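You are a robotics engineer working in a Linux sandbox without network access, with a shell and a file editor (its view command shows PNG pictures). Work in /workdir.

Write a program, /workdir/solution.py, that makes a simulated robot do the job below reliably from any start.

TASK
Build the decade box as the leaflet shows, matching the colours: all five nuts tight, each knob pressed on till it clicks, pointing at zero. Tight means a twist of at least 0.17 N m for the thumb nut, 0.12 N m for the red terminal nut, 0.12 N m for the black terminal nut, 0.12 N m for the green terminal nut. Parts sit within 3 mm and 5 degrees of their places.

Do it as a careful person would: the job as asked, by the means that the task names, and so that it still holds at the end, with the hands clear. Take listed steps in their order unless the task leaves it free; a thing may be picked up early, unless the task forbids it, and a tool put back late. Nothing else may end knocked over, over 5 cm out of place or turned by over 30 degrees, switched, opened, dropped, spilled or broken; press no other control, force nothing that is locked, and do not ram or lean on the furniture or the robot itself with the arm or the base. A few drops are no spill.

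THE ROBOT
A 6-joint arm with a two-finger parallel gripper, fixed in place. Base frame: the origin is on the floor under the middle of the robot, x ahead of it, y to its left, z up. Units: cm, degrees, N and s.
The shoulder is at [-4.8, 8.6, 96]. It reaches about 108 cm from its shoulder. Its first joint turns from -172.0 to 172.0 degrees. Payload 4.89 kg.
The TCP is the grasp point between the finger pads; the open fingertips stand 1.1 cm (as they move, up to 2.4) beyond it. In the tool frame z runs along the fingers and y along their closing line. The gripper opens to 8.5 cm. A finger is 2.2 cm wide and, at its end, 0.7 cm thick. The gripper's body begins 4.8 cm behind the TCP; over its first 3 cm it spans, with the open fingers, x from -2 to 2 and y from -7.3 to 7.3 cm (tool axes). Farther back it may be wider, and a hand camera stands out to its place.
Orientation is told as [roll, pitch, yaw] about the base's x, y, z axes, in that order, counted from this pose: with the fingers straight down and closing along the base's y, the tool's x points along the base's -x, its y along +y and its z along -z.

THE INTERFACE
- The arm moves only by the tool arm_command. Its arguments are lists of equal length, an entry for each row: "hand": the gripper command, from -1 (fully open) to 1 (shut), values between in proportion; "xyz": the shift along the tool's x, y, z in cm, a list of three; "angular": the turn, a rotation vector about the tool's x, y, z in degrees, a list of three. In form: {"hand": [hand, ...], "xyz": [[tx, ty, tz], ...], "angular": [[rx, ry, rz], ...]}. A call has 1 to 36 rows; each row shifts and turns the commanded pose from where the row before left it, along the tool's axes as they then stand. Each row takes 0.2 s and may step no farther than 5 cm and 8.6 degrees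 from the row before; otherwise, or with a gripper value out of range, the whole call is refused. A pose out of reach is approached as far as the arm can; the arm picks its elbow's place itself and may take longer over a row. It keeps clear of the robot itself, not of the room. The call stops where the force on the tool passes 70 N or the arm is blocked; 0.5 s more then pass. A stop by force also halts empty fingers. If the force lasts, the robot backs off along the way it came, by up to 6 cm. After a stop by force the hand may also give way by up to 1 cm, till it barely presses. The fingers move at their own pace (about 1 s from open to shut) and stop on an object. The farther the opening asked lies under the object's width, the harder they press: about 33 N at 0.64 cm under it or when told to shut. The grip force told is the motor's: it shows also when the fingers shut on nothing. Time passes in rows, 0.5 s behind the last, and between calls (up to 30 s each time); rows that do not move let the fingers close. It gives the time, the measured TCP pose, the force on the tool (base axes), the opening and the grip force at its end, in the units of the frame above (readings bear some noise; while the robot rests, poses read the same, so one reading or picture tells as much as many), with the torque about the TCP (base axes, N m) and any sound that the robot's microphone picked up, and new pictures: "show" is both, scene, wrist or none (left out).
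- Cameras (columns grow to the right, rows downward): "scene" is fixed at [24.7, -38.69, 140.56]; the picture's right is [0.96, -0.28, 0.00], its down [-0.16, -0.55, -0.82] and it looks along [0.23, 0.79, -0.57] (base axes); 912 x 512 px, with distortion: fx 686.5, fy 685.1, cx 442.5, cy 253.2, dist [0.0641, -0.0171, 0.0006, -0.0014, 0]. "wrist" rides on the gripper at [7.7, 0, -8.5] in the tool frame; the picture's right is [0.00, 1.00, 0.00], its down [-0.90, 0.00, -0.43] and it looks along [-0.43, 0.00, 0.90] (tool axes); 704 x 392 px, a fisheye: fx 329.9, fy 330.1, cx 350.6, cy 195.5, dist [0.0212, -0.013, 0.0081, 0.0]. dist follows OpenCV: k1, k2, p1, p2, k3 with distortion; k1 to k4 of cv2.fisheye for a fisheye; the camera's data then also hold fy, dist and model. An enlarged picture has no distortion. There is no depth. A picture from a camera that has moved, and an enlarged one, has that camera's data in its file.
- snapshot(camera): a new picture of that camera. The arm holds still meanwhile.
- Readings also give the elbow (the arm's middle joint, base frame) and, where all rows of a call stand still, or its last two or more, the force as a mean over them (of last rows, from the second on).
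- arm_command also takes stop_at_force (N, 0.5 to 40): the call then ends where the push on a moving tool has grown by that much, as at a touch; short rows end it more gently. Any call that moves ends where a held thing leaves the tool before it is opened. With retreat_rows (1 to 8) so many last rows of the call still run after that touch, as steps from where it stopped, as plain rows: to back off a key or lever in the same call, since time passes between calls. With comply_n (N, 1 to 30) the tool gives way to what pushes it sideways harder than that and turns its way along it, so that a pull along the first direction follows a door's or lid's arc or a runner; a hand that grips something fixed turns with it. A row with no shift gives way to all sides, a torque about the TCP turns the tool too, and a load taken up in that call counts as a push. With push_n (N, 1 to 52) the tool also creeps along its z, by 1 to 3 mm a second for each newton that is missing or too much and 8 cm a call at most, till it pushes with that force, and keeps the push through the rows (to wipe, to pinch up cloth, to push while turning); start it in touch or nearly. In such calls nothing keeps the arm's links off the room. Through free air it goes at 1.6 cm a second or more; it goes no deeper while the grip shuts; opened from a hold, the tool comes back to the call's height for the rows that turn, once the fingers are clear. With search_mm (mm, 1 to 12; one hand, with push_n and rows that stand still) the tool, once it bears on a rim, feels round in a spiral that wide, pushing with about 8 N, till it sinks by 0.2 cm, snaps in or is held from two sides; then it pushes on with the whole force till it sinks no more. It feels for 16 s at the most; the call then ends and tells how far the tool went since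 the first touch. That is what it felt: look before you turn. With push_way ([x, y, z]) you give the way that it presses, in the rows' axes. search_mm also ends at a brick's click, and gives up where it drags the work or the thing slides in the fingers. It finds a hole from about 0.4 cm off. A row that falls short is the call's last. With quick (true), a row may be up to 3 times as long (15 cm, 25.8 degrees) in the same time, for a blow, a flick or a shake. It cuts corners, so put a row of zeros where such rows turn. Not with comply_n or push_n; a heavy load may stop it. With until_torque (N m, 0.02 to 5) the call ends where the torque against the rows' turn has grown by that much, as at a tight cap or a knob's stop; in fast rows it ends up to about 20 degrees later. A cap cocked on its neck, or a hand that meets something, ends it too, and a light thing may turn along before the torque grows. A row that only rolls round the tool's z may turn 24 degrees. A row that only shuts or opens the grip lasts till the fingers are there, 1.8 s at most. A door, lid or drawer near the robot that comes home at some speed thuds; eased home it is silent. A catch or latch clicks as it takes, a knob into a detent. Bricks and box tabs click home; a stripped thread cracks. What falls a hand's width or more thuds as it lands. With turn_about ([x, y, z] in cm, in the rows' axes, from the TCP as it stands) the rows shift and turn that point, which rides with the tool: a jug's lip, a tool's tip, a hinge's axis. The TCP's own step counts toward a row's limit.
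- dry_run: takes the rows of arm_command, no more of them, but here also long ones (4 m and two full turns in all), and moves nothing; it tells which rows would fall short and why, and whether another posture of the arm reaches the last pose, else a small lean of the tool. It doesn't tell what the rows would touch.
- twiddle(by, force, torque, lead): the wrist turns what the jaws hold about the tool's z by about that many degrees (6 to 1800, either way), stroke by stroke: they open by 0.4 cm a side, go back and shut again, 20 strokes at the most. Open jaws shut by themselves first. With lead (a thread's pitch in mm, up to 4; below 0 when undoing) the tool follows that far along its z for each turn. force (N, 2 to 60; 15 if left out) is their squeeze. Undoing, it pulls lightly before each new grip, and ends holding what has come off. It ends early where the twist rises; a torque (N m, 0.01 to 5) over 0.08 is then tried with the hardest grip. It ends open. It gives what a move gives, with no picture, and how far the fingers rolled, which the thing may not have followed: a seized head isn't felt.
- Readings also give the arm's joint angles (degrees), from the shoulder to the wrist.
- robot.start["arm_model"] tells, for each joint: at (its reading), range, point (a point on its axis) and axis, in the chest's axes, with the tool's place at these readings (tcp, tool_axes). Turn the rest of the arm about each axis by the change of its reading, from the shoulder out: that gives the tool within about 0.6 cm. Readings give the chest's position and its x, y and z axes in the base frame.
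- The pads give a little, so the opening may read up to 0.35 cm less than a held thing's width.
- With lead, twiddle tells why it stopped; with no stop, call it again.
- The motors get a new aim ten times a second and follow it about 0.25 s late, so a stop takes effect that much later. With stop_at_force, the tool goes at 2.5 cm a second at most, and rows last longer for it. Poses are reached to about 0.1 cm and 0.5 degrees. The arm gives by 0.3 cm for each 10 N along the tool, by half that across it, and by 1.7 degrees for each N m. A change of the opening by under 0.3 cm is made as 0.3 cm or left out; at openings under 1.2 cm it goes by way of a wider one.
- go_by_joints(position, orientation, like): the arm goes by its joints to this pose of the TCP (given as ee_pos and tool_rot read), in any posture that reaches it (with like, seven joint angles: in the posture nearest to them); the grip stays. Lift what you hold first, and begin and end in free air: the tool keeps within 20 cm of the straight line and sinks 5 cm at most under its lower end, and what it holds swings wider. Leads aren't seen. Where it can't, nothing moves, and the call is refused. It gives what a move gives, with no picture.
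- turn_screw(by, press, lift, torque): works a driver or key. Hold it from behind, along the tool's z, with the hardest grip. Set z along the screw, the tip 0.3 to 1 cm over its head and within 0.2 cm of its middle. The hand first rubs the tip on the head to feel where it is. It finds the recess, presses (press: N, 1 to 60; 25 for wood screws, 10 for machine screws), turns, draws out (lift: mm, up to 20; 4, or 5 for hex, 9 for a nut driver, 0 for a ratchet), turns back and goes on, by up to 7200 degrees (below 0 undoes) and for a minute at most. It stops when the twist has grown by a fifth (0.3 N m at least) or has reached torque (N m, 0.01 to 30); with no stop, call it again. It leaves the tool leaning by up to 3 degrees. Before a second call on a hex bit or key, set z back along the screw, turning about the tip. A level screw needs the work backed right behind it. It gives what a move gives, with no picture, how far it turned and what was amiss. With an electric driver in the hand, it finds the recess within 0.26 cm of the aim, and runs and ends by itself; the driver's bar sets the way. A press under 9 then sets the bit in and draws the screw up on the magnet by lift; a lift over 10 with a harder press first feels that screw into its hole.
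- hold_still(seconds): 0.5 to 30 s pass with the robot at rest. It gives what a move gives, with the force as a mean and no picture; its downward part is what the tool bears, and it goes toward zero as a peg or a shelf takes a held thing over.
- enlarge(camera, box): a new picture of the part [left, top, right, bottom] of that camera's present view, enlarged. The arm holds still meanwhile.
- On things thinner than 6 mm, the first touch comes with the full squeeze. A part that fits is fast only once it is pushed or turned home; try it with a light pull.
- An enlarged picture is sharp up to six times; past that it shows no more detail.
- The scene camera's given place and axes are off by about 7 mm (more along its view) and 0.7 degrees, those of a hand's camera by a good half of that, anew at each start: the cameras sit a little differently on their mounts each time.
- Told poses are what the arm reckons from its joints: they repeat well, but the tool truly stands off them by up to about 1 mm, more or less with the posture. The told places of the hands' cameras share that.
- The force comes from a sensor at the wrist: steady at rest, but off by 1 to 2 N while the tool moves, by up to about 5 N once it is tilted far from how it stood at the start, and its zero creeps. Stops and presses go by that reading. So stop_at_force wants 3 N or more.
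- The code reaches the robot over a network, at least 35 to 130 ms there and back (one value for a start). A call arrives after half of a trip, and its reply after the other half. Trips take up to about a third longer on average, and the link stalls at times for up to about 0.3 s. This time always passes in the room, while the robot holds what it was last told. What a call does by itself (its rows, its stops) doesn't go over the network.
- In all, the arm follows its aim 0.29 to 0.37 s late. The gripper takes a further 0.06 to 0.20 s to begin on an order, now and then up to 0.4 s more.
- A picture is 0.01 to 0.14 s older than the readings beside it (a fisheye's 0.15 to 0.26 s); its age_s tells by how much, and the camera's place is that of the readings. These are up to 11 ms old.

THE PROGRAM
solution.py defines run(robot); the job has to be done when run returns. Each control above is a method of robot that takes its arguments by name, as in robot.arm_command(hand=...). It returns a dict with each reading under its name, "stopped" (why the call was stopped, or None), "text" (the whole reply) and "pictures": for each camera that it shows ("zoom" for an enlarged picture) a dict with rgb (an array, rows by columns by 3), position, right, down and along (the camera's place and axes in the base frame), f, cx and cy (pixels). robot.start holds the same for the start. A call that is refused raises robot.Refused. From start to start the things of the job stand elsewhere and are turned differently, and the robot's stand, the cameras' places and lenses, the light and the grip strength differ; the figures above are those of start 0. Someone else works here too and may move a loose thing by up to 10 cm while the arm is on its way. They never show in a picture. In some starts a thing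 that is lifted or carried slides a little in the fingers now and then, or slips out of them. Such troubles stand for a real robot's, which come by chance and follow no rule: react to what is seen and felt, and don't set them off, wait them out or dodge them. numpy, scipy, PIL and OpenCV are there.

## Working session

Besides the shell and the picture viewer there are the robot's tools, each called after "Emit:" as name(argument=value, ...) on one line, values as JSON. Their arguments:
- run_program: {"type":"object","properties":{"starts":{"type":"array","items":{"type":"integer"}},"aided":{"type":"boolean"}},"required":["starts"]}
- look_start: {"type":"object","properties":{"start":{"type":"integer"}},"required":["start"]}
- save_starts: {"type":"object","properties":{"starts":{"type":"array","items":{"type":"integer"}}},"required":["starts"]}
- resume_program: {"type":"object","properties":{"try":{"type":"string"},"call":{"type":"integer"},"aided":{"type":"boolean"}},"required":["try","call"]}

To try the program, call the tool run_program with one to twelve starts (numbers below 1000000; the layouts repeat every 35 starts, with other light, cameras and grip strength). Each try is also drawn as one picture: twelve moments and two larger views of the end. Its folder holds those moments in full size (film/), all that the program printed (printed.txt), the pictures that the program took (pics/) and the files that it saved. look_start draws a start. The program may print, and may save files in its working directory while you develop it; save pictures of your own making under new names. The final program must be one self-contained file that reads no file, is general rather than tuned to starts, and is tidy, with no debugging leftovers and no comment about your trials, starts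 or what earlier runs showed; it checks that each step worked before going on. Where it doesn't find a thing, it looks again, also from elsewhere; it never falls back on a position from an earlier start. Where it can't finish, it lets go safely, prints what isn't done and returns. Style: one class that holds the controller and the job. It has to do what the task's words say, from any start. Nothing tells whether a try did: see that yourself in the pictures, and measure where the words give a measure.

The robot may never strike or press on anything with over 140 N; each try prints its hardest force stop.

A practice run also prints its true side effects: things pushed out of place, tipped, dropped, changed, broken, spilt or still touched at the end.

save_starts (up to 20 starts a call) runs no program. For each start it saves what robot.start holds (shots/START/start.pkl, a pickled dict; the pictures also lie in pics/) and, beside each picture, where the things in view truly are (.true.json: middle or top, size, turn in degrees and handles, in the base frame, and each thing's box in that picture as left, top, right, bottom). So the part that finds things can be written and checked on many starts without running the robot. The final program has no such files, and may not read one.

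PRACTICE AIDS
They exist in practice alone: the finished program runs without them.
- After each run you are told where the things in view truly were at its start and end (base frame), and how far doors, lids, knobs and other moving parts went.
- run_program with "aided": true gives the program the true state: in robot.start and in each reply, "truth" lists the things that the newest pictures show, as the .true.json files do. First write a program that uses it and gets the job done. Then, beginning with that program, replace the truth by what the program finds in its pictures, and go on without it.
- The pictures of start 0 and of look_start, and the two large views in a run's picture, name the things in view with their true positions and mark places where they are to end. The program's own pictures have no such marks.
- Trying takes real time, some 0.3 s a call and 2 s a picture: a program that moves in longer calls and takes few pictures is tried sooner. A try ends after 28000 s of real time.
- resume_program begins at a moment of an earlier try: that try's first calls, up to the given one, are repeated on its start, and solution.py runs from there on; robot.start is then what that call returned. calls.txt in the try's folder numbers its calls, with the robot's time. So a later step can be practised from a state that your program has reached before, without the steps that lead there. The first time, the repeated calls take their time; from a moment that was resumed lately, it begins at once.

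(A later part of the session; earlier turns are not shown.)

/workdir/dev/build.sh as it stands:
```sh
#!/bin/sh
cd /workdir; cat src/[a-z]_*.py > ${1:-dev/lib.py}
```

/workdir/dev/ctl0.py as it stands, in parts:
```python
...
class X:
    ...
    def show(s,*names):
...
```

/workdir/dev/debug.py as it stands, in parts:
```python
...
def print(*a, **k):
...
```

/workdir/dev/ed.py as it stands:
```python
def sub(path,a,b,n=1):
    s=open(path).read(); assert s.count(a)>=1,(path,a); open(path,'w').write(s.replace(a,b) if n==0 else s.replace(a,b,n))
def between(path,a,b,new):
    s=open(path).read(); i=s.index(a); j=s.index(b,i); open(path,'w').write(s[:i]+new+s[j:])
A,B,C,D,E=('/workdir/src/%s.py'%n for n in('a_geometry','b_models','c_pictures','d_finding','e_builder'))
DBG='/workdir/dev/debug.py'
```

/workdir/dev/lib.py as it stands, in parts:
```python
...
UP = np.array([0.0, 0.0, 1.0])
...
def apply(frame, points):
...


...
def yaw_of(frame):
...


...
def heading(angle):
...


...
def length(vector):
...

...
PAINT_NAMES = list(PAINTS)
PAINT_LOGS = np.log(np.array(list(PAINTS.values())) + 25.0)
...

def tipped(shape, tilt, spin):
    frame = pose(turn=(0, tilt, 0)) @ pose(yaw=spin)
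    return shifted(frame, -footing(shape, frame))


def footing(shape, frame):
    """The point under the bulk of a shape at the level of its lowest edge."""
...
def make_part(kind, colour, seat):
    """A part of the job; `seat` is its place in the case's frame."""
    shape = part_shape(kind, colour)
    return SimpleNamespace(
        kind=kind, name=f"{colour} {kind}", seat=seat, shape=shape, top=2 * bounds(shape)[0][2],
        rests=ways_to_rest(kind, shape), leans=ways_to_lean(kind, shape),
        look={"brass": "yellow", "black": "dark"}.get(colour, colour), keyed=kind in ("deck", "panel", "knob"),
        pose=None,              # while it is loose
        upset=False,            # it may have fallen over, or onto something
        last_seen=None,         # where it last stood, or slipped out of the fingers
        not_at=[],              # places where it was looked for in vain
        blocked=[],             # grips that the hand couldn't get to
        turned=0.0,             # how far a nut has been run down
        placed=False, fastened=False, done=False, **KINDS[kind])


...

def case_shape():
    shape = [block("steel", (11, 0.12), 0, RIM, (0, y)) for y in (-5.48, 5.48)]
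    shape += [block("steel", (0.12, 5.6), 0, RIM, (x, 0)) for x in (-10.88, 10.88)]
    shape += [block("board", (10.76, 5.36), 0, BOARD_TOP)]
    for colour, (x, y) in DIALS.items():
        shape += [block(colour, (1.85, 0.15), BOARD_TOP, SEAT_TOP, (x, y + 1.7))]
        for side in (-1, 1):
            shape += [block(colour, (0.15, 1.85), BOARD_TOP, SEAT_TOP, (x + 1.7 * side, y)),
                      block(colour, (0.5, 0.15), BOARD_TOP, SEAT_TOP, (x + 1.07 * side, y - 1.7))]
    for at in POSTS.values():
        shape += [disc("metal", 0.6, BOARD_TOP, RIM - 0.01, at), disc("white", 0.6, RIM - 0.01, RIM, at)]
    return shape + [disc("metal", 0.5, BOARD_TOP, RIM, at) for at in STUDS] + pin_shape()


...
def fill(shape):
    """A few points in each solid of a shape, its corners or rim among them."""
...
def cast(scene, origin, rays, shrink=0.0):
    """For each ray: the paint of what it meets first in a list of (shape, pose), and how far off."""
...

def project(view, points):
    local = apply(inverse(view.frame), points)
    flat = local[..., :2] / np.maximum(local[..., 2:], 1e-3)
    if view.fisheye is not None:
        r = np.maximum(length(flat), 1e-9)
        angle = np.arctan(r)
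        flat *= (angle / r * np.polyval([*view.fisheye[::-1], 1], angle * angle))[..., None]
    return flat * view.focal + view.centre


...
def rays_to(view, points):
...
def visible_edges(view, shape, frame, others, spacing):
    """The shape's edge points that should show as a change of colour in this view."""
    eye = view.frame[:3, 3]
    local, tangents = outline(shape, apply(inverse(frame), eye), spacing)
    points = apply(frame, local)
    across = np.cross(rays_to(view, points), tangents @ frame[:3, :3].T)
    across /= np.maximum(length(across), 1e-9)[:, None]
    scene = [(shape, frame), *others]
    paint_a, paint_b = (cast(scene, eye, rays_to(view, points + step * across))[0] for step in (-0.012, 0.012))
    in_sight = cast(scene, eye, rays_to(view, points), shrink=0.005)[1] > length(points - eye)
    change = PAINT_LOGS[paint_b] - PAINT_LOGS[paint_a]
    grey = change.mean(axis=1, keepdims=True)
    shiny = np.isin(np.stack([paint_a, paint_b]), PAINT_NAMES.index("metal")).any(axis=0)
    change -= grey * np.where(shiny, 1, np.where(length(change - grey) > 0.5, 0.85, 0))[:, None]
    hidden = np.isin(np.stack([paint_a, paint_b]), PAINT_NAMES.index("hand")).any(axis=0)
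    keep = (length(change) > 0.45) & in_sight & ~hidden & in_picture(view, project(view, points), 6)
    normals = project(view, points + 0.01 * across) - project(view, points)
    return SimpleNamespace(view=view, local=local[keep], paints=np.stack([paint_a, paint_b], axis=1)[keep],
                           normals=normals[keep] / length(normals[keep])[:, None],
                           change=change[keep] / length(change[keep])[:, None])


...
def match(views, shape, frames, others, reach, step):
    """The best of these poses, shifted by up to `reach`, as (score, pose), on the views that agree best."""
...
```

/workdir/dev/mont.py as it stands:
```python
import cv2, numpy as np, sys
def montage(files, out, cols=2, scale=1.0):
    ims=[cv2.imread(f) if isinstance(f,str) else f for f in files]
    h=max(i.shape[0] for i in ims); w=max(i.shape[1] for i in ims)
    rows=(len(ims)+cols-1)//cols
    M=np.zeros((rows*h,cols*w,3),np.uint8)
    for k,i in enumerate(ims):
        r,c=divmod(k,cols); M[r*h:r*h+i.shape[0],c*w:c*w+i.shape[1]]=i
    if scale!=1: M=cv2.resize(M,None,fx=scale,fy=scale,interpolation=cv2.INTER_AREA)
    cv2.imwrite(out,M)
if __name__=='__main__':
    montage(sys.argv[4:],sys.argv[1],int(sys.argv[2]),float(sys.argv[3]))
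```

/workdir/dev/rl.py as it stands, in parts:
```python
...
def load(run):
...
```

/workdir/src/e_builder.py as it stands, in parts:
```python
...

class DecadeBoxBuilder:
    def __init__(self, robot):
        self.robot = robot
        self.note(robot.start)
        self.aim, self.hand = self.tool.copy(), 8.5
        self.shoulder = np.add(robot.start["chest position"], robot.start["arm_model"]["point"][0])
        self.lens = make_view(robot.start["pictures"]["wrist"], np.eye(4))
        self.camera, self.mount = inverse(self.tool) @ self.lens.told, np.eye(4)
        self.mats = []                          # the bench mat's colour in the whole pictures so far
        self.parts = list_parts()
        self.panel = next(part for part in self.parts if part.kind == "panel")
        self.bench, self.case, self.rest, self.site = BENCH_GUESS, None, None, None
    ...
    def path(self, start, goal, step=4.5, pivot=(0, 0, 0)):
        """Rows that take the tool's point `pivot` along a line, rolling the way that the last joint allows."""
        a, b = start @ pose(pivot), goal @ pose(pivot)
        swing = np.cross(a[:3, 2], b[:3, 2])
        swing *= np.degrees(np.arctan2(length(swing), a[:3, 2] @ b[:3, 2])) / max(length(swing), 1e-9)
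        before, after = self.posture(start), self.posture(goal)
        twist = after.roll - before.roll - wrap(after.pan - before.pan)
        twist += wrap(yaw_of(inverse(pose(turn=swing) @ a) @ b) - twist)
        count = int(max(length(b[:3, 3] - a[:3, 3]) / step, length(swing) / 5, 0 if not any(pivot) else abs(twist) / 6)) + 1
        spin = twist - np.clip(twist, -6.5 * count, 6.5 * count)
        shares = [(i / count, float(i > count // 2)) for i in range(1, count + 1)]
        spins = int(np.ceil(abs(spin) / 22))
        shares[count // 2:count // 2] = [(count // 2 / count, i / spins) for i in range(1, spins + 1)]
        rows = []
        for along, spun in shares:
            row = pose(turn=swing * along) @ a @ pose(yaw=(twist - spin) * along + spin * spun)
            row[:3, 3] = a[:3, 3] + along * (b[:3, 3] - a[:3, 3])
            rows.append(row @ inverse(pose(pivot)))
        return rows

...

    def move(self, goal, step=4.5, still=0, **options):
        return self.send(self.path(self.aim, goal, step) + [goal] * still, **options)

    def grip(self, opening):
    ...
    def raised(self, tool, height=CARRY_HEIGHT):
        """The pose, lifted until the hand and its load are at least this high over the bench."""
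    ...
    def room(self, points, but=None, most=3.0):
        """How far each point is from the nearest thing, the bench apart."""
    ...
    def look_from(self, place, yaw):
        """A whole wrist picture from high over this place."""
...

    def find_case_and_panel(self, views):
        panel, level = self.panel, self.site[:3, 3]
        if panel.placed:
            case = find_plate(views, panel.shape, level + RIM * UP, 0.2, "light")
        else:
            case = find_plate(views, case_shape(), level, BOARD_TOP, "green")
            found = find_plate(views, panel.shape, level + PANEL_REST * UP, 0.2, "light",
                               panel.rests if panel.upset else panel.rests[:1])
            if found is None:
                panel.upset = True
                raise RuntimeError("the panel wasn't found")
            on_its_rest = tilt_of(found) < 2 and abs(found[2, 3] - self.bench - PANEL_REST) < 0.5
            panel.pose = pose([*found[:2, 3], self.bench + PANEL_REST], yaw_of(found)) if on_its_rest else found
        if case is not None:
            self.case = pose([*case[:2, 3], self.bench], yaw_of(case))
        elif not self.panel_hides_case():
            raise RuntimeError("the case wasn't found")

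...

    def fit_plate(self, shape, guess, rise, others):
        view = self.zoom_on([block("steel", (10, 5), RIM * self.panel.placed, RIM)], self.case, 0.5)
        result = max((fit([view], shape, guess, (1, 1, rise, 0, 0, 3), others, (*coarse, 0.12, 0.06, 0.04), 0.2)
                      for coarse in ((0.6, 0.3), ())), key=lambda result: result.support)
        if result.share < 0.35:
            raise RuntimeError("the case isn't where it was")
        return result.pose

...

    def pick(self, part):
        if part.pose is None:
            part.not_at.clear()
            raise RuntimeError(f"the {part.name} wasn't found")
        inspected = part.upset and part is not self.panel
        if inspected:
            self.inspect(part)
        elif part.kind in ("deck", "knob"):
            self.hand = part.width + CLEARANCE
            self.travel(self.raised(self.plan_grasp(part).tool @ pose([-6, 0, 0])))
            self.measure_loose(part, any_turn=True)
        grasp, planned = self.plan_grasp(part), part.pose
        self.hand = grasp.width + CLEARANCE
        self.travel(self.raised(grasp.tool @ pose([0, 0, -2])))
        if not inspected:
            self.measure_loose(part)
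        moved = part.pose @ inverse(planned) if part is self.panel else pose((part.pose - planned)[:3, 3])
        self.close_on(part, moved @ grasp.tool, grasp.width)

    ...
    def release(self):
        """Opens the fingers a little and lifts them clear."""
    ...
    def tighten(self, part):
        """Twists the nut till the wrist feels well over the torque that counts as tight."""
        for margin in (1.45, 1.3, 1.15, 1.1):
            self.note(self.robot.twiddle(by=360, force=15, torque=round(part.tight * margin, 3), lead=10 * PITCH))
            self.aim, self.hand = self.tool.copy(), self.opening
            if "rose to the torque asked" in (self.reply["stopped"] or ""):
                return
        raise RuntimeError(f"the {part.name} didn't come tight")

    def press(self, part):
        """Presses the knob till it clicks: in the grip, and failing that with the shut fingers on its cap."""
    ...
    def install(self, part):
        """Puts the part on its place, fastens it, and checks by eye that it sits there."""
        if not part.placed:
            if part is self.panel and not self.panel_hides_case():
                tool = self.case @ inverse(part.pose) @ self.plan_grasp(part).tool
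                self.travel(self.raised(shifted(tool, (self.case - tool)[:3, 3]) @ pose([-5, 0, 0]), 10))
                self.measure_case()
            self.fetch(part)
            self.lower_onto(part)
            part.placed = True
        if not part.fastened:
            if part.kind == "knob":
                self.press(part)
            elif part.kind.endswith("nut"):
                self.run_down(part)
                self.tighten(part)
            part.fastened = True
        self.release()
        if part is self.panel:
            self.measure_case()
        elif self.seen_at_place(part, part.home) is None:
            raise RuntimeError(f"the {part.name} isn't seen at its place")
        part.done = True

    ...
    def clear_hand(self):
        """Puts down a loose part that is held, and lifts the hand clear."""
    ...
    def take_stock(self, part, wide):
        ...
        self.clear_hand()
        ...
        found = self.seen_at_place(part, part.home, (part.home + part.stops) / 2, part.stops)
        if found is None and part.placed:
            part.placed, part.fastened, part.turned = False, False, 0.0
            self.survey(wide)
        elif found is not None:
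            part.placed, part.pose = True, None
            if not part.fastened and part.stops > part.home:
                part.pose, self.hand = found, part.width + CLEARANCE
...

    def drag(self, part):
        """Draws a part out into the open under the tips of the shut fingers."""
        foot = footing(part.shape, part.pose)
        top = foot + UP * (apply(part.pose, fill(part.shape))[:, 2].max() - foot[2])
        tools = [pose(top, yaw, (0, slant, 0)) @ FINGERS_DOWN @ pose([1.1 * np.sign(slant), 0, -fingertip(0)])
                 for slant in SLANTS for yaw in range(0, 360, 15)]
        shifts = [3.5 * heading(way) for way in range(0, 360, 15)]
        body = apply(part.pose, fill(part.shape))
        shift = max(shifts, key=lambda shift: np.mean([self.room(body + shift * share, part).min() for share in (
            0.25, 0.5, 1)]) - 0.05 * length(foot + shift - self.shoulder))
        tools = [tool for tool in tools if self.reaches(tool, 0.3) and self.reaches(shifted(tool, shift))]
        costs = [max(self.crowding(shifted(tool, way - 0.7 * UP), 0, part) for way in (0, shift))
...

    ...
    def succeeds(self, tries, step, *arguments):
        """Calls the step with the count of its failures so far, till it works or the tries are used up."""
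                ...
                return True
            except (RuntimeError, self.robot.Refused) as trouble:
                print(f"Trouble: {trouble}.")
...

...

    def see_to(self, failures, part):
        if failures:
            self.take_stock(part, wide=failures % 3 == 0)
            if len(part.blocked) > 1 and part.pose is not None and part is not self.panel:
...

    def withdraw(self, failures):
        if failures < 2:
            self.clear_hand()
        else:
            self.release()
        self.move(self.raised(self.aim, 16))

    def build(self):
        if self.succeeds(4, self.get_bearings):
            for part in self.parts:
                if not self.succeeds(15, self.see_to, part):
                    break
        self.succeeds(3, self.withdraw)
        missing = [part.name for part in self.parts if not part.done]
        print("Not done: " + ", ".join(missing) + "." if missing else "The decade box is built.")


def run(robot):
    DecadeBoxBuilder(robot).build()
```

```bash
cd /workdir && cat > dev/_a.py <<'E'
import pickle,glob,re,collections
for f in sorted(glob.glob('runs/026_*/calls.pkl')):
    C=pickle.load(open(f,'rb'))
    le=[(c[0],c[2]) for c in C if 'leant on' in c[4].get('text','')]
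    st=collections.Counter((c[2],(c[4].get('stopped') or '')[:45]) for c in C if c[4].get('stopped'))
    print(f[5:-10],len(C),'t',[c[4]['time'] for c in C if 'time' in c[4]][-1],'leant',le, 'heard',collections.Counter(str(c[4]['heard']) for c in C if c[4].get('heard')))
E
python3 dev/_a.py | cut -c1-260; for s in 117 0 16; do echo == $s; grep -n -B14 -A8 "didn't close" runs/026_start$s/debug.txt | cut -c1-200; done; ls runs/026_start84 runs/026_start84/film
```

```text
026_start0 499 t 1161.3 leant [] heard Counter({'snap': 4})
026_start10 527 t 1241.2 leant [] heard Counter({'snap': 4})
026_start11 437 t 1173.7 leant [] heard Counter({'snap': 4})
026_start117 550 t 1365.0 leant [] heard Counter({'snap': 4, 'thud': 1})
026_start16 649 t 1586.1 leant [] heard Counter({'snap': 4, 'thud': 2})
026_start17 574 t 1481.6 leant [] heard Counter({'snap': 4, 'thud': 2})
026_start19 575 t 1421.2 leant [] heard Counter({'snap': 4, 'thud': 2})
026_start3 585 t 1466.0 leant [] heard Counter({'snap': 4})
026_start39 503 t 1188.7 leant [] heard Counter({'snap': 4})
026_start5 643 t 1666.6 leant [] heard Counter({'snap': 4})
026_start77 696 t 1885.7 leant [] heard Counter({'snap': 4})
026_start84 704 t 1779.6 leant [] heard Counter({'snap': 4})
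== 117
426-      think [62.327 42.24  82.818] yaw 28.9 tilt 0.2
427-    settled [-0.029  0.005 -0.06 ] [ 0.01 -0.22 -0.06] t 678.4
428-    #282 arm_command t 683.5 [60.53, 43.19, 81.3] [0.4, 0.1, -31.1] F [0.3, -0.2, 0.2] Tz 0.01 w 1.88 g 36.9   stopped in row 22: the force on the tool changed by as much as was asked
429-    foot [ 0.01  -0.037  4.61 ]
430-      fit measure_case 94 [-0.023 -0.025  0.   ] [0.   0.   0.02] share 0.69 406
431-      fit measure_case 94 [-0.023 -0.025  0.   ] [0.   0.   0.02] share 0.69 406
432-      fit measure_case 95 [-0.122  0.039  0.   ] [0. 0. 0.] share 0.71 172
433-      fit seen_at_place 96 [ 0.014 -0.032 -0.042] [0. 0. 0.] share 0.80 108
434-      TRUE green terminal collar [60.7, 43.2, 79.2] 64.0 0 [78.6, 79.8]
435-install red terminal nut t 686.3 #287
436-  pick red terminal nut t 686.3 #287
437-    grasp [41.647 28.657 77.134] yaw -35 lean 0 detours 0.0 w 1.79 crowd 0.00 stretch 34.1 roll 57 0.1s
438-      fit measure_loose 97 [-0.032 -0.011  0.   ] [0. 0. 0.] share 0.90 127
439-      TRUE red terminal nut [41.8, 28.8, 75.0] 51.0 0 [74.0, 76.1]
440:Trouble: the fingers didn't close on the red terminal nut.
441-  take_stock red terminal nut t 697.1 #292
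442-  survey  t 700.3 #294
443-   case [63.86  47.137 74.007] -91.0849169942947 [('red terminal nut', [42.9, 35.8]), ('black terminal nut', [72.6, 30.7]), ('green terminal nut', [49.6, 31.4]), ('red knob', [47.5, 71.4]), ('yell
444-install red terminal nut t 718.6 #300
445-  pick red terminal nut t 718.6 #300
446-  inspect red terminal nut t 718.6 #300
447-      think [42.952 35.993 75.057] tilt 0 heading 0
448-      TRUE red terminal nut [43.0, 36.0, 75.0] 80.0 0 [74.0, 76.1]
== 0
318-      think [62.346 42.014 82.762] yaw 0.5 tilt 0.2
319-    settled [ 0.006  0.004 -0.01 ] [ 0.06 -0.31 -0.11] t 458.2
320-    #207 arm_command t 463.2 [61.4, 43.75, 81.27] [0.1, 0.2, -59.3] F [0.1, -0.4, 1.3] Tz 0.0 w 1.87 g 32.0   stopped in row 22: the force on the tool changed by as much as was asked
321-    foot [ 0.006 -0.014  4.6  ]
322-      fit measure_case 60 [-0.005  0.038  0.   ] [0. 0. 0.] share 0.94 361
323-      fit measure_case 60 [-0.005  0.038  0.   ] [0. 0. 0.] share 0.94 361
324-      fit measure_case 61 [-0.028 -0.001  0.   ] [0. 0. 0.] share 1.00 52
325-      fit seen_at_place 62 [ 0.004 -0.002  0.016] [0. 0. 0.] share 0.92 107
326-      TRUE red terminal collar [61.4, 43.8, 79.2] -116.0 0 [78.6, 79.8]
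327-install black collar t 465.9 #212
328-  pick black collar t 465.9 #212
329-    grasp [48.213 25.83  76.72 ] yaw -70 lean 0 detours 0.0 w 1.87 crowd 0.00 stretch 38.0 roll 86 0.1s
330-      fit measure_loose 63 [ 0.049 -0.047  0.   ] [0. 0. 0.] share 0.94 118
331-      TRUE black terminal collar [48.2, 25.9, 74.6] 51.0 0 [74.0, 75.2]
332:Trouble: the fingers didn't close on the black collar.
333-  take_stock black collar t 476.2 #217
334-  survey  t 480.1 #219
335-   case [64.557 39.499 73.992] -89.34738149081991 [('black collar', [49.6, 19.4]), ('green collar', [37.5, 30.8]), ('red terminal nut', [65.3, 21.4]), ('black terminal nut', [66.7, 5.8]), ('green 
336-install black collar t 497.9 #225
337-  pick black collar t 497.9 #225
338-  inspect black collar t 497.9 #225
339-      think [49.713 19.459 74.602] tilt 180 heading -65
340-      TRUE black terminal collar [49.7, 19.5, 74.6] 63.0 0 [74.0, 75.2]
== 16
398-    #280 arm_command t 690.0 [75.03, 33.54, 81.76] [0.0, 0.1, -51.5] F [-0.7, -1.0, 0.8] Tz -0.21 w 2.36 g 23.6   stopped in row 12: the torque grew by the amount asked; the commanded pose is now 
399-  tighten brass thumb nut t 690.0 #280
400-    #281 twiddle t 701.9 [75.02, 33.55, 81.75] [0.0, 0.2, -63.8] F [-0.1, -0.2, 0.1] Tz -0.01 w 3.61 g 0.0  8.0 the twist at the wrist rose to the torque asked for
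401-      fit measure_case 82 [ 0.001 -0.149  0.   ] [ 0.    0.   -0.21] share 0.85 536
402-      fit measure_case 82 [ 0.002 -0.149  0.   ] [ 0.    0.   -0.22] share 0.85 536
403-      fit measure_case 83 [-0.03   0.067  0.   ] [0. 0. 0.] share 0.70 136
404-      fit seen_at_place 84 [-0.025  0.03  -0.015] [0. 0. 0.] share 0.98 131
405-      TRUE thumb nut [75.3, 51.7, 79.4] 54.0 0 [78.6, 80.2]
406-      TRUE thumb nut [75.1, 33.5, 79.4] 176.0 0 [78.6, 80.2]
407-install red collar t 704.5 #286
408-  pick red collar t 704.5 #286
409-    grasp [52.051 45.138 76.829] yaw -45 lean 0 detours 0.0 w 1.87 crowd 0.00 stretch 53.3 roll 77 0.1s
410-      fit measure_loose 85 [-0.054 -0.016  0.   ] [0. 0. 0.] share 0.97 118
411-      TRUE red terminal collar [52.1, 45.3, 74.6] 115.0 0 [74.0, 75.2]
412:Trouble: the fingers didn't close on the red collar.
413-  take_stock red collar t 715.7 #291
414-  survey  t 719.3 #293
415-   case [78.658 42.395 74.101] -90.94491407293363 [('red collar', [55.6, 39.1]), ('black collar', [81.8, 26.5]), ('green collar', [86.5, 16.5]), ('red terminal nut', [52.3, 24.9]), ('black termina
416-install red collar t 736.3 #299
417-  pick red collar t 736.3 #299
418-  inspect red collar t 736.3 #299
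419-      think [55.651 39.171 74.711] tilt 0 heading 0
420-      TRUE red terminal collar [55.6, 39.2, 74.6] 126.0 0 [74.0, 75.2]
runs/026_start84:
calls.pkl
calls.txt
debug.txt
film
film.png
log.pkl
pics
printed.txt
solution.py

runs/026_start84/film:
00_0s.png
01_38s.png
02_97s.png
03_179s.png
04_291s.png
05_409s.png
06_640s.png
07_887s.png
08_1156s.png
09_1358s.png
10_1587s.png
11_1780s.png
```

View /workdir/runs/026_start84/film.png

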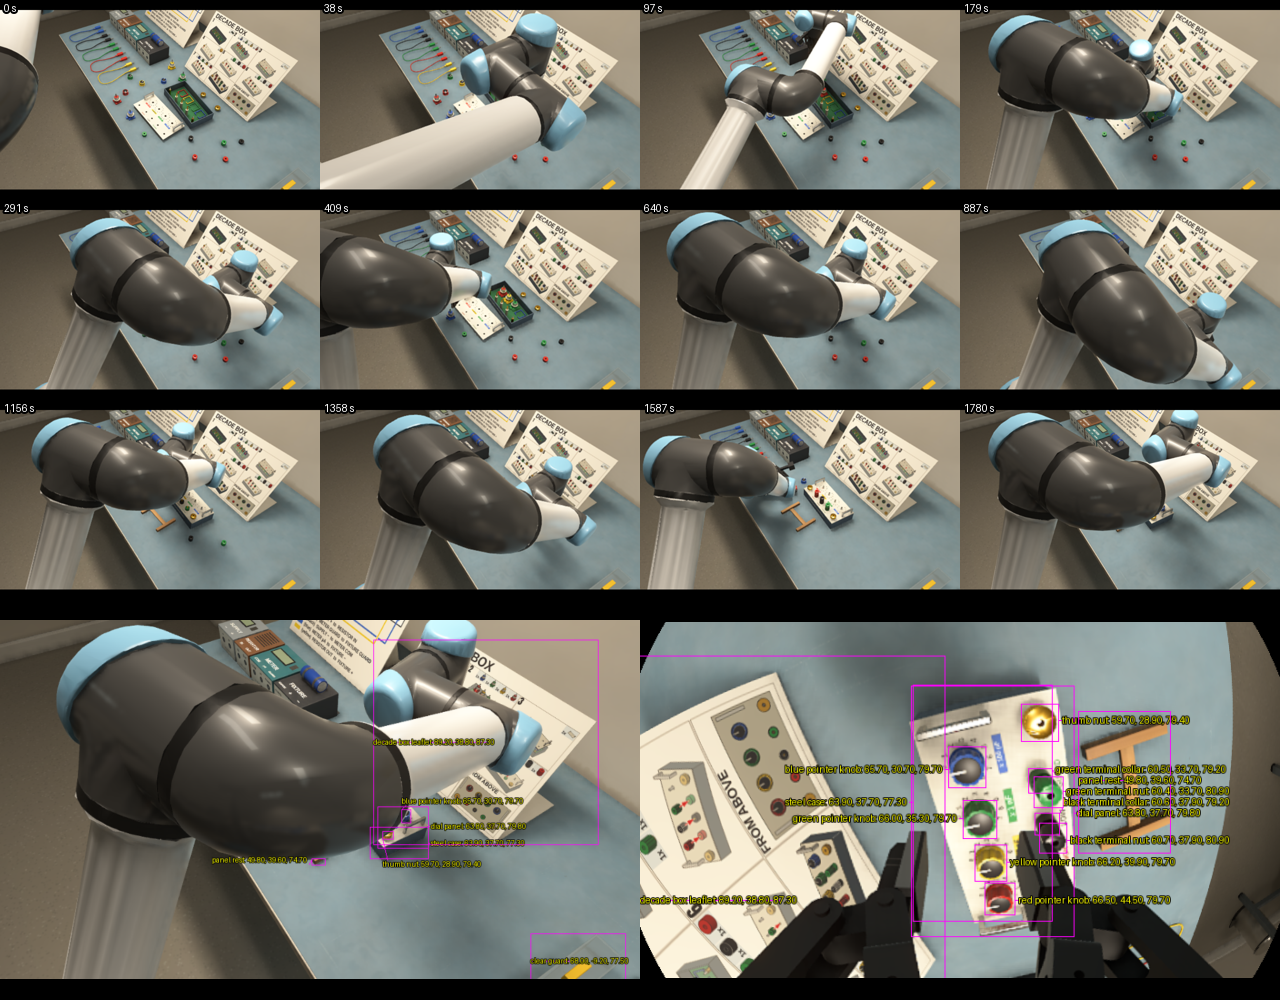

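```bash
cd /workdir && dev/build.sh && cat > dev/lint.py <<'E'
import ast,sys,re,collections
p=sys.argv[1] if len(sys.argv)>1 else '/workdir/dev/lib.py'
s=open(p).read(); t=ast.parse(s)
for i,l in enumerate(s.split('\n'),1):
    if len(l)>120: print('long',i,len(l),l.strip()[:80])
    if l.rstrip()!=l: print('trail',i)
loads=collections.Counter(n.id for n in ast.walk(t) if isinstance(n,ast.Name) and isinstance(n.ctx,ast.Load))
attrs=collections.Counter(n.attr for n in ast.walk(t) if isinstance(n,ast.Attribute) and isinstance(n.ctx,ast.Load))
for n in t.body:
    if isinstance(n,ast.FunctionDef) and not loads[n.name]: print('unused fn',n.name)
    if isinstance(n,ast.Assign):
        for m in ast.walk(n):
            if isinstance(m,ast.Name) and isinstance(m.ctx,ast.Store) and not loads[m.id]: print('unused',m.id)
    if isinstance(n,(ast.Import,ast.ImportFrom)):
        for a in n.names:
            if not loads[a.asname or a.name]: print('unused import',a.name)
for n in ast.walk(t):
    if isinstance(n,ast.ClassDef):
        for f in n.body:
            if isinstance(f,ast.FunctionDef) and not attrs[f.name] and f.name!='__init__': print('unused method',f.name)
    if isinstance(n,ast.FunctionDef):
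        L={m.id for m in ast.walk(n) if isinstance(m,ast.Name) and isinstance(m.ctx,ast.Load)}
        S={m.id for m in ast.walk(n) if isinstance(m,ast.Name) and isinstance(m.ctx,ast.Store)}|{a.arg for a in n.args.args}
        u=S-L-{'_','self'}
        if u: print('unused local',n.name,u)
    if isinstance(n,ast.Attribute) and isinstance(n.ctx,ast.Store) and not attrs[n.attr]: print('attr never read',n.attr)
    if isinstance(n,ast.Call) and getattr(n.func,'id','') in('SimpleNamespace','dict'):
        for k in n.keywords:
            if k.arg and not attrs[k.arg]: print('field never read',k.arg)
print(len(s.split('\n')),'lines')
E
python3 dev/lint.py; cat dev/rl.py; cat dev/t8.py
```

```text
long 872 124 count = int(max(length(b[:3, 3] - a[:3, 3]) / step, length(swing) / 5, 0 if not 
unused fn run
field never read paints
1592 lines
# helpers to replay logs of the debug build
import sys,pickle,time
sys.path.insert(0,'/workdir'); sys.path.insert(0,'/workdir/dev')
from lib import *
from mont import montage
np.set_printoptions(precision=3,suppress=True,linewidth=190)
def load(run):
    out=[]
    for tag,q,st,tr in pickle.load(open(f'/workdir/runs/{run}/log.pkl','rb')):
        q=dict(q); q['rgb']=cv2.imdecode(q['rgb'],1); out.append(SimpleNamespace(tag=tag,pic=q,st=SimpleNamespace(**st),truth=tr))
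    mats=[]
    for e in out:
        e.usual=np.median(mats,axis=0) if mats else None
        if e.pic.get('model')=='fisheye': mats.append(mat_colour(e.pic['rgb'],e.usual))
    return out
def view(e): return make_view(e.pic,e.st.mount,[(finger_shape(e.st.opening),e.st.tool)],e.usual)
class Stub:
    Refused=KeyError
    def __init__(s,k): s.start=pickle.load(open(f'/workdir/shots/{k%35}/start.pkl','rb'))
def builder(run,e):
    b=DecadeBoxBuilder(Stub(int(run.split('start')[1]))); s=e.st
    b.tool=s.tool; b.aim=s.tool.copy(); b.opening=s.opening; b.mount=s.mount; b.case=s.case; b.held=s.held; b.bench=s.bench; b.play=s.play
    for p,(n,po,pl) in zip(b.parts,s.parts): p.pose=po; p.placed=pl
    b.load=next((p for p in b.parts if p.name==s.load and p.pose is None and not p.placed),None) or next((p for p in b.parts if p.name==s.load),None)
    b.rest=getattr(s,'rest',None); b.site=getattr(s,'site',None)
    if b.site is not None: b.ground=apply(b.site,grid(42,58,0.5))
    return b
def draw(e,results=(),scale=1):
    im=cv2.resize(e.pic['rgb'][...,::-1].copy(),None,fx=scale,fy=scale)
    for r in results:
        for ed in r.edges:
            px=project(ed.view,apply(r.pose,ed.local))
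            for p,g in zip(px,ed.good): cv2.circle(im,tuple(int(v) for v in np.rint((p+.5)*scale-.5)),1,(0,255,0) if g else (255,0,255),-1)
    return im
import lib
RES=[]
_f=lib.fit
def _fit(views,shape,guess,*a,**k):
    r=_f(views,shape,guess,*a,**k); r.guess=guess; RES.append(r); return r
lib.fit=_fit
def resurvey(run,L,first):
    """a builder after the survey whose first picture is L[first]"""
    e0=next(e for e in L if e.tag=='survey'); b=builder(run,L[first])
    if b.site is None:
        P=e0.st.parts[4][1]; outward=yaw_of(P)+90; outward+=180*(abs(wrap(outward-bearing_of(P[:3,3]-b.shoulder)))>90)
        b.site=pose([*P[:2,3],b.bench],outward)@pose([12,0,0]); b.ground=apply(b.site,grid(42,58,0.5))
    n=0
    while first+n<len(L) and L[first+n].tag=='survey': n+=1
    it=iter(L[first:first+n]); b.look_from=lambda *a: view(next(it)); b.survey(wide=n==8); return b
def mapimage(b,scale=3):
    h=((b.distances<0).sum(axis=2)*0.5); im=cv2.applyColorMap(np.clip(h*16,0,255).astype(np.uint8),cv2.COLORMAP_JET); im[h==0]=(90,90,90); im[b.bare]=(200,200,200)
    im[gaps(b.scene(),b.ground+0.4*UP)<0]=(255,255,255) ; return cv2.resize(im[::-1,::-1],None,fx=scale,fy=scale,interpolation=cv2.INTER_NEAREST)
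LOOKCOL=np.array([(160,120,90),(0,0,255),(0,220,255),(0,200,0),(255,60,0),(90,60,50),(0,0,0),(255,255,255),(200,0,200)],np.uint8)
# plans the grasps of a whole job on logged surveys: python3 dev/t8.py runs...
from rl import *
import multiprocessing as mp
def one(run):
    L=load(run); b=resurvey(run,L,[e.tag for e in L].index('survey')); b.rest=b.panel.pose; out=[]
    for p in b.parts:
        if p.pose is None: out.append(p.name+' none'); continue
        r=length((p.pose[:3,3]-b.shoulder)[:2]); t0=time.time()
        try:
            g=b.plan_grasp(p); c=b.crowding(g.tool,g.width+.9,p); j=b.posture(g.tool).links; links=np.linspace(j[:-1],j[1:],14).reshape(-1,3)
            if g.detours or c>0.3: out.append('%s r%.0f lean %.0f det %.1f crowd %.2f link %.1f %.1fs'%(p.name,r,tilt_of(g.tool@FINGERS_DOWN),g.detours,c,b.room(links,p,12).min(),time.time()-t0))
        except RuntimeError as e: out.append('!!! r%.0f %s'%(r,e))
        p.placed,p.pose=True,None
    return run+': '+' | '.join(out)
if __name__=='__main__':
    for s in mp.Pool(2).imap(one,sys.argv[1:]): print(s,flush=True)
```

```bash
cd /workdir && cat > dev/_a.py <<'E'
import pickle,glob,re,collections
rows=[]
for f in sorted(glob.glob('runs/02[0-6]_*/calls.pkl')):
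    C=pickle.load(open(f,'rb'))
    tw=[(c[3]['torque'],int(c[4]['fingers rolled']),'Y' if 'rose to the torque asked' in (c[4]['stopped'] or '') else 'n') for c in C if c[1]=='twiddle']
    g=[c[4]['grip_force'] for c in C if c[4].get('grip_force',0)>10]
    if tw and g: rows.append((sorted(g)[len(g)//2],f[5:-10],' '.join('%.3f:%d%s'%t for t in tw)))
for r in sorted(rows)[:10]: print(*r)
C=pickle.load(open('runs/026_start11/calls.pkl','rb'))
for c in C:
    if c[1]=='twiddle': print(c[3],c[4]['stopped'],'|',c[4]['text'][-330:].replace('\n',' '))
E
python3 dev/_a.py | cut -c1-520
```

```text
22.8 020_start9 0.246:317n 0.221:51Y 0.246:45Y 0.174:52Y 0.174:8Y 0.174:19Y
22.8 025_start11 0.246:101Y 0.246:360n 0.221:0Y 0.174:44Y 0.174:8Y 0.174:5Y
22.8 026_start11 0.246:360n 0.221:319n 0.196:0Y 0.246:360n 0.221:42Y 0.174:115Y 0.174:37Y 0.174:47Y
22.8 026_start84 0.246:50Y 0.246:138Y 0.174:9Y 0.174:9Y 0.174:58Y
23.8 020_start16 0.246:0Y 0.246:53Y 0.174:9Y 0.174:9Y 0.174:38Y
23.8 026_start16 0.246:9Y 0.246:8Y 0.174:9Y 0.174:9Y 0.174:9Y
28.8 020_start4 0.246:8Y 0.246:8Y 0.174:8Y 0.174:9Y 0.174:8Y
28.8 026_start3 0.246:9Y 0.246:51Y 0.174:9Y 0.174:1Y 0.174:9Y
29.7 025_start10 0.246:18Y 0.246:18Y 0.174:8Y 0.174:8Y 0.174:8Y
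29.8 026_start10 0.246:0Y 0.246:0Y 0.174:8Y 0.174:0Y 0.174:8Y
{'by': 360, 'force': 15, 'torque': 0.246, 'lead': 0.8} None | 1, -1.2, -0.4] mean force: [-0.13, -0.84, -0.44] torque: [0.19, 0.0, 0.01] gripper_width: 3.56 grip_force: 0.1 joint angles: [34.3, 46.1, 0.0, 73.6, 119.8, 90.4, 66.5] elbow: [30.91, 17.8, 125.41] chest position: [0.01, -0.01, 96.02] chest axes: [[1.0, 0.0, 0.0], [0.0, 1.0, 0.0], [0.0, 0.0, 1.0]] fingers rolled: 360.0 strokes: 3
{'by': 360, 'force': 15, 'torque': 0.221, 'lead': 0.8} None | -0.2, -0.3] mean force: [-0.44, -0.65, -0.07] torque: [0.05, -0.09, 0.01] gripper_width: 3.61 grip_force: 0.1 joint angles: [34.2, 46.3, 0.0, 73.1, 119.1, 90.1, 88.5] elbow: [31.01, 17.79, 125.39] chest position: [0.01, -0.01, 96.02] chest axes: [[1.0, 0.0, 0.0], [0.0, 1.0, 0.0], [0.0, 0.0, 1.0]] fingers rolled: 319.0 strokes: 8
{'by': 360, 'force': 15, 'torque': 0.196, 'lead': 0.8} the twist at the wrist rose to the torque asked for | 9, -0.03, 0.02] gripper_width: 3.67 grip_force: 0.0 joint angles: [34.3, 46.3, 0.0, 73.2, 119.2, 90.4, 102.9] elbow: [31.01, 17.9, 125.4] chest position: [0.01, -0.01, 96.02] chest axes: [[1.0, 0.0, 0.0], [0.0, 1.0, 0.0], [0.0, 0.0, 1.0]] fingers rolled: 0.0 strokes: 2 stopped: the twist at the wrist rose to the torque asked for
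{'by': 360, 'force': 15, 'torque': 0.246, 'lead': 0.8} None | .5, -1.2, -0.7] mean force: [-0.69, -0.94, -0.64] torque: [0.19, -0.09, 0.01] gripper_width: 3.56 grip_force: 0.1 joint angles: [20.6, 33.8, 0.0, 96.8, 130.3, 90.1, 0.0] elbow: [27.89, 9.0, 131.3] chest position: [0.01, -0.01, 96.02] chest axes: [[1.0, 0.0, 0.0], [0.0, 1.0, 0.0], [0.0, 0.0, 1.0]] fingers rolled: 360.0 strokes: 6
{'by': 360, 'force': 15, 'torque': 0.221, 'lead': 0.8} the twist at the wrist rose to the torque asked for | 12, -0.04, 0.03] gripper_width: 3.61 grip_force: 0.0 joint angles: [20.7, 33.8, 0.0, 97.0, 130.7, 90.2, 60.6] elbow: [27.89, 9.0, 131.3] chest position: [0.01, -0.01, 96.02] chest axes: [[1.0, 0.0, 0.0], [0.0, 1.0, 0.0], [0.0, 0.0, 1.0]] fingers rolled: 42.0 strokes: 2 stopped: the twist at the wrist rose to the torque asked for
{'by': 360, 'force': 15, 'torque': 0.174, 'lead': 0.8} the twist at the wrist rose to the torque asked for | -0.13, 0.0] gripper_width: 2.69 grip_force: 0.1 joint angles: [30.8, 41.6, 0.0, 80.1, 121.8, 90.3, -47.1] elbow: [29.92, 15.12, 127.81] chest position: [0.01, -0.01, 96.02] chest axes: [[1.0, 0.0, 0.0], [0.0, 1.0, 0.0], [0.0, 0.0, 1.0]] fingers rolled: 115.0 strokes: 4 stopped: the twist at the wrist rose to the torque asked for
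{'by': 360, 'force': 15, 'torque': 0.174, 'lead': 0.8} the twist at the wrist rose to the torque asked for | , -0.08, -0.01] gripper_width: 2.69 grip_force: 0.1 joint angles: [27.7, 38.5, 0.0, 85.8, 124.5, 90.1, 48.5] elbow: [29.1, 12.9, 129.18] chest position: [0.01, -0.01, 96.02] chest axes: [[1.0, 0.0, 0.0], [0.0, 1.0, 0.0], [0.0, 0.0, 1.0]] fingers rolled: 37.0 strokes: 2 stopped: the twist at the wrist rose to the torque asked for
{'by': 360, 'force': 15, 'torque': 0.174, 'lead': 0.8} the twist at the wrist rose to the torque asked for | 1, -0.08, 0.0] gripper_width: 2.8 grip_force: 0.1 joint angles: [24.7, 35.6, 0.0, 90.7, 126.3, 90.2, 56.7] elbow: [28.18, 11.02, 130.51] chest position: [0.01, -0.01, 96.02] chest axes: [[1.0, 0.0, 0.0], [0.0, 1.0, 0.0], [0.0, 0.0, 1.0]] fingers rolled: 47.0 strokes: 2 stopped: the twist at the wrist rose to the torque asked for
```

```bash
cd /workdir && cat > dev/stats.py <<'E'
# fit shares per step and kind: python3 dev/stats.py 026
import glob,re,sys,collections,numpy as np
S=collections.defaultdict(list)
for f in sorted(sum((glob.glob(f'runs/{r}_*/debug.txt') for r in sys.argv[1:]),[])):
    cur=None; best={}
    for l in open(f):
        m=re.match(r'install (.*) t ',l)
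        if m: cur=m.group(1)
        m=re.match(r'\s+fit (\w+) (\d+) \[(.*?)\] \[(.*?)\] share ([\d.]+) (\d+)',l)
        if m and cur:
            k=(m.group(1),int(m.group(2))); v=(float(m.group(5)),int(m.group(6)),np.linalg.norm([float(x) for x in m.group(3).split()]),abs(float(m.group(4).split()[2])),cur,f[5:-10],k[1])
            if k not in best or v[0]>best[k][0]: best[k]=v
    for k,v in best.items(): S[k[0],v[4].split(' ',1)[1]].append(v)
for k in sorted(S):
    v=sorted(S[k]); print(k,len(v),'share med %.2f'%v[len(v)//2][0],'low',[(x[0],x[4].split()[0],x[5][4:],x[6]) for x in v[:3]],'maxmiss %.2f yaw %.1f'%(max(x[2] for x in v),max(x[3] for x in v)) if k[0]=='seen_at_place' else '')
E
python3 dev/stats.py 026 | cut -c1-240
```

```text
('measure_case', 'collar') 144 share med 0.90 low [(0.64, 'black', 'start3', 98), (0.68, 'red', 'start3', 88), (0.69, 'green', 'start117', 94)] 
('measure_case', 'deck') 98 share med 0.84 low [(0.67, 'green', 'start16', 40), (0.69, 'blue', 'start17', 47), (0.7, 'blue', 'start19', 56)] 
('measure_case', 'knob') 96 share med 0.96 low [(0.66, 'blue', 'start3', 169), (0.78, 'yellow', 'start77', 175), (0.84, 'yellow', 'start16', 169)] 
('measure_case', 'panel') 36 share med 0.82 low [(0.61, 'white', 'start16', 52), (0.72, 'white', 'start19', 64), (0.74, 'white', 'start5', 63)] 
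('measure_case', 'terminal nut') 132 share med 0.93 low [(0.0, 'black', 'start0', 104), (0.0, 'black', 'start10', 105), (0.0, 'black', 'start11', 89)] 
('measure_case', 'thumb nut') 104 share med 0.84 low [(0.0, 'brass', 'start10', 63), (0.0, 'brass', 'start117', 67), (0.0, 'brass', 'start16', 80)] 
('measure_load', 'collar') 36 share med 0.95 low [(0.79, 'red', 'start11', 59), (0.82, 'red', 'start16', 112), (0.85, 'red', 'start5', 81)] 
('measure_load', 'deck') 50 share med 0.82 low [(0.68, 'green', 'start19', 51), (0.72, 'green', 'start5', 41), (0.74, 'red', 'start19', 25)] 
('measure_load', 'knob') 48 share med 0.90 low [(0.86, 'yellow', 'start39', 122), (0.86, 'red', 'start39', 114), (0.86, 'red', 'start3', 139)] 
('measure_load', 'panel') 12 share med 0.89 low [(0.86, 'white', 'start10', 55), (0.86, 'white', 'start19', 62), (0.87, 'white', 'start117', 59)] 
('measure_load', 'terminal nut') 36 share med 0.80 low [(0.65, 'red', 'start5', 141), (0.66, 'red', 'start19', 121), (0.69, 'red', 'start117', 109)] 
('measure_load', 'thumb nut') 27 share med 0.89 low [(0.82, 'brass', 'start17', 59), (0.83, 'brass', 'start10', 61), (0.84, 'brass', 'start84', 81)] 
('measure_loose', 'collar') 36 share med 0.94 low [(0.87, 'green', 'start19', 102), (0.88, 'green', 'start77', 117), (0.89, 'green', 'start16', 123)] 
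('measure_loose', 'deck') 114 share med 0.92 low [(0.0, 'red', 'start19', 14), (0.0, 'yellow', 'start77', 20), (0.64, 'red', 'start10', 14)] 
('measure_loose', 'knob') 124 share med 0.94 low [(0.84, 'red', 'start84', 173), (0.85, 'yellow', 'start39', 120), (0.86, 'yellow', 'start5', 173)] 
('measure_loose', 'panel') 13 share med 0.94 low [(0.62, 'white', 'start77', 76), (0.78, 'white', 'start84', 62), (0.84, 'white', 'start19', 61)] 
('measure_loose', 'terminal nut') 36 share med 0.90 low [(0.85, 'green', 'start10', 107), (0.86, 'red', 'start10', 93), (0.87, 'green', 'start19', 132)] 
('measure_loose', 'thumb nut') 24 share med 0.97 low [(0.94, 'brass', 'start77', 87), (0.95, 'brass', 'start3', 60), (0.95, 'brass', 'start10', 58)] 
('seen_at_place', 'collar') 36 share med 0.91 low [(0.78, 'green', 'start11', 76), (0.8, 'green', 'start117', 96), (0.81, 'green', 'start3', 106)] maxmiss 0.11 yaw 0.0
('seen_at_place', 'deck') 48 share med 0.84 low [(0.77, 'green', 'start77', 61), (0.78, 'green', 'start117', 39), (0.79, 'green', 'start16', 41)] maxmiss 0.14 yaw 3.2
('seen_at_place', 'knob') 48 share med 0.90 low [(0.8, 'red', 'start17', 137), (0.8, 'red', 'start39', 116), (0.8, 'yellow', 'start39', 124)] maxmiss 0.19 yaw 1.8
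('seen_at_place', 'terminal nut') 36 share med 0.92 low [(0.86, 'red', 'start39', 88), (0.88, 'red', 'start5', 144), (0.89, 'green', 'start84', 171)] maxmiss 0.19 yaw 0.0
('seen_at_place', 'thumb nut') 25 share med 0.97 low [(0.12, 'brass', 'start84', 75), (0.93, 'brass', 'start19', 71), (0.93, 'brass', 'start5', 70)] maxmiss 0.21 yaw 0.0
```

```bash
cd /workdir/dev && cat > _e.py <<'E'
from ed import *
sub(C,'''    return SimpleNamespace(view=view, local=local[keep], paints=np.stack([paint_a, paint_b], axis=1)[keep],
                           normals=normals[keep] / length(normals[keep])[:, None],
''','''    return SimpleNamespace(view=view, local=local[keep], normals=normals[keep] / length(normals[keep])[:, None],
''')
sub(C,'''    paint_a, paint_b = (cast(scene, eye, rays_to(view, points + step * across))[0] for step in (-0.012, 0.012))
''','''    paints = np.array([cast(scene, eye, rays_to(view, points + step * across))[0] for step in (-0.012, 0.012)])
''')
sub(C,"change = PAINT_LOGS[paint_b] - PAINT_LOGS[paint_a]","change = PAINT_LOGS[paints[1]] - PAINT_LOGS[paints[0]]")
sub(C,'''    shiny = np.isin(np.stack([paint_a, paint_b]), PAINT_NAMES.index("metal")).any(axis=0)
''','''    shiny, hidden = ((paints == PAINT_NAMES.index(paint)).any(axis=0) for paint in ("metal", "hand"))
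''')
sub(C,'''    hidden = np.isin(np.stack([paint_a, paint_b]), PAINT_NAMES.index("hand")).any(axis=0)
''','')
sub(E,'''        count = int(max(length(b[:3, 3] - a[:3, 3]) / step, length(swing) / 5, 0 if not any(pivot) else abs(twist) / 6)) + 1
''','''        count = 1 + int(max(length(b[:3, 3] - a[:3, 3]) / step, length(swing) / 5, any(pivot) * abs(twist) / 6))
''')
sub(E,"for margin in (1.45, 1.3, 1.15, 1.1):","for margin in (1.45, 1.3, 1.15, 1.1, 1.05):")
sub(E,'''"""Twists the nut till the wrist feels well over the torque that counts as tight."""''','''"""Twists the nut till the wrist feels more than counts as tight, by as wide a margin as the grip holds."""''')
sub(E,'''        if not part.fastened:
            if part.kind == "knob":
                self.press(part)
            elif part.kind.endswith("nut"):
''','''        if part.fastens and not part.fastened:
            if part.kind == "knob":
                self.press(part)
            else:
''')
sub(B,'''keyed=kind in ("deck", "panel", "knob"),
''','''keyed=kind in ("deck", "panel", "knob"),
        fastens=kind in ("thumb nut", "terminal nut", "knob"),
''')
sub(E,"        if found is None and part.placed:\n            part.placed, part.fastened, part.turned = False, False, 0.0\n","        if found is None and part.placed and not part.fastened:\n            part.placed, part.turned = False, 0.0\n")
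sub(E,"if not part.fastened and part.stops > part.home:","if part.fastens and not part.fastened:")
sub(E,"except (RuntimeError, self.robot.Refused) as trouble:","except (RuntimeError, ValueError, self.robot.Refused) as trouble:")
between(E,"    def withdraw(self","def run(robot)",'''    def withdraw(self, failures):
        """Leaves the hand empty, open and well above the work."""
        if failures < 2:
            self.clear_hand()
        else:
            self.release()
        self.move(self.raised(self.aim, 16))
        if self.case is not None:
            self.look_from(self.case[:3, 3], yaw_of(self.site))

    def build(self):
        if self.succeeds(4, self.get_bearings):
            for part in self.parts:
                if not self.succeeds(15, self.see_to, part) and not part.fastened:
                    break
        self.succeeds(3, self.withdraw)
        missing = [part.name for part in self.parts if not part.done]
        print("Not done: " + ", ".join(missing) + "." if missing else "The decade box is built.")


''')
sub(E,'''        shift = max(shifts, key=lambda shift: np.mean([self.room(body + shift * share, part).min() for share in (
            0.25, 0.5, 1)]) - 0.05 * length(foot + shift - self.shoulder))
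''','''        shift = max((3.5 * heading(way) for way in range(0, 360, 15)), key=freedom)
''')
sub(E,'''        foot = footing(part.shape, part.pose)
        top = foot + UP * (apply(part.pose, fill(part.shape))[:, 2].max() - foot[2])
''','''        def freedom(way):
            rooms = [self.room(body + way * share, part).min() for share in (0.25, 0.5, 1)]
            return np.mean(rooms) - 0.05 * length(foot + way - self.shoulder)

        foot, body = footing(part.shape, part.pose), apply(part.pose, fill(part.shape))
        top = np.array([*foot[:2], body[:, 2].max()])
''')
sub(E,'''        shifts = [3.5 * heading(way) for way in range(0, 360, 15)]
        body = apply(part.pose, fill(part.shape))
''','')
sub(E,'''class DecadeBoxBuilder:
    def __init__''','''class DecadeBoxBuilder:
    """The controller, what it knows of the bench, and the job."""

    def __init__''')
sub(E,'''    def pick(self, part):
''','''    def pick(self, part):
        """Looks at the part from close by, chooses a grip and takes it."""
''')
sub(E,'''    def find_case_and_panel(self, views):
''','''    def find_case_and_panel(self, views):
        """Sets the poses of the case and, while it is loose, of the panel."""
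''')
sub(E,'''    def fit_plate(self, shape, guess, rise, others):
''','''    def fit_plate(self, shape, guess, rise, others):
        """The pose of the case or its panel in a new picture; its height may be off by `rise`."""
''')
sub(E,'''    def see_to(self, failures, part):
''','''    def see_to(self, failures, part):
        """Installs the part. After a failure it first looks round afresh, every third time from farther out."""
''')
sub(E,'''    def move(self, goal, step=4.5, still=0, **options):
''','''    def move(self, goal, step=4.5, still=0, **options):
        """Goes straight to the goal, `step` cm a row, and then stands still for so many rows."""
''')
sub(C,'''def project(view, points):
''','''def project(view, points):
    """The pixels at which these points show."""
''')
sub(B,'''def tipped(shape, tilt, spin):
''','''def tipped(shape, tilt, spin):
    """The pose of a shape that is spun about its axis, tipped towards x and set down on the origin."""
''')
sub(B,'''def case_shape():
''','''def case_shape():
    """The open case with its board, seats, posts and studs. The dials lie along x, on the side of +y."""
''')
E
python3 _e.py && cd .. && dev/build.sh && python3 dev/lint.py && grep -n "fastened\|fastens" src/*.py && grep -n "paints" dev/*.py | grep -v "^dev/lib" | head; sed -n '/def drag/,/def make_room/p' src/e_builder.py
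```

```text
unused fn run
1605 lines
src/b_models.py:102:        fastens=kind in ("thumb nut", "terminal nut", "knob"),
src/b_models.py:109:        placed=False, fastened=False, done=False, **KINDS[kind])
src/e_builder.py:658:        """Puts the part on its place, fastens it, and checks by eye that it sits there."""
src/e_builder.py:667:        if part.fastens and not part.fastened:
src/e_builder.py:673:            part.fastened = True
src/e_builder.py:690:        """Finds out where the part is now. One that sits on its place is gripped again to be fastened."""
src/e_builder.py:700:        if found is None and part.placed and not part.fastened:
src/e_builder.py:705:            if part.fastens and not part.fastened:
src/e_builder.py:793:                if not self.succeeds(15, self.see_to, part) and not part.fastened:
dev/_e.py:2:sub(C,'''    return SimpleNamespace(view=view, local=local[keep], paints=np.stack([paint_a, paint_b], axis=1)[keep],
dev/_e.py:7:''','''    paints = np.array([cast(scene, eye, rays_to(view, points + step * across))[0] for step in (-0.012, 0.012)])
dev/_e.py:9:sub(C,"change = PAINT_LOGS[paint_b] - PAINT_LOGS[paint_a]","change = PAINT_LOGS[paints[1]] - PAINT_LOGS[paints[0]]")
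dev/_e.py:11:''','''    shiny, hidden = ((paints == PAINT_NAMES.index(paint)).any(axis=0) for paint in ("metal", "hand"))
dev/vision.py:277:    return SimpleNamespace(view=view, local=local[keep], paints=np.stack([paint_a, paint_b], axis=1)[keep],
    def drag(self, part):
        """Draws a part out into the open under the tips of the shut fingers."""
        def freedom(way):
            rooms = [self.room(body + way * share, part).min() for share in (0.25, 0.5, 1)]
            return np.mean(rooms) - 0.05 * length(foot + way - self.shoulder)

        foot, body = footing(part.shape, part.pose), apply(part.pose, fill(part.shape))
        top = np.array([*foot[:2], body[:, 2].max()])
        tools = [pose(top, yaw, (0, slant, 0)) @ FINGERS_DOWN @ pose([1.1 * np.sign(slant), 0, -fingertip(0)])
                 for slant in SLANTS for yaw in range(0, 360, 15)]
        shift = max((3.5 * heading(way) for way in range(0, 360, 15)), key=freedom)
        tools = [tool for tool in tools if self.reaches(tool, 0.3) and self.reaches(shifted(tool, shift))]
        costs = [max(self.crowding(shifted(tool, way - 0.7 * UP), 0, part) for way in (0, shift))
                 + tilt_of(tool @ FINGERS_DOWN) / 200 for tool in tools]
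        if min(costs, default=BARRED) >= BARRED:
            raise RuntimeError(f"the {part.name} is out of reach")
        tool = tools[np.argmin(costs)]
        self.hand = 0
        self.travel(self.raised(tool))
        if not self.move(shifted(tool, UP), 0.5, stop_at_force=6):
            self.move(shifted(tool, -1.2 * UP), 0.15, stop_at_force=4)
        if abs((self.tool - tool)[2, 3]) < 0.9:
            self.move(shifted(self.tool, -0.3 * UP), 0.15, still=1)
            self.move(shifted(self.aim, shift), 0.3, stop_at_force=20)
        self.move(self.raised(self.aim), 1.5)

    def make_room(self, part):
```

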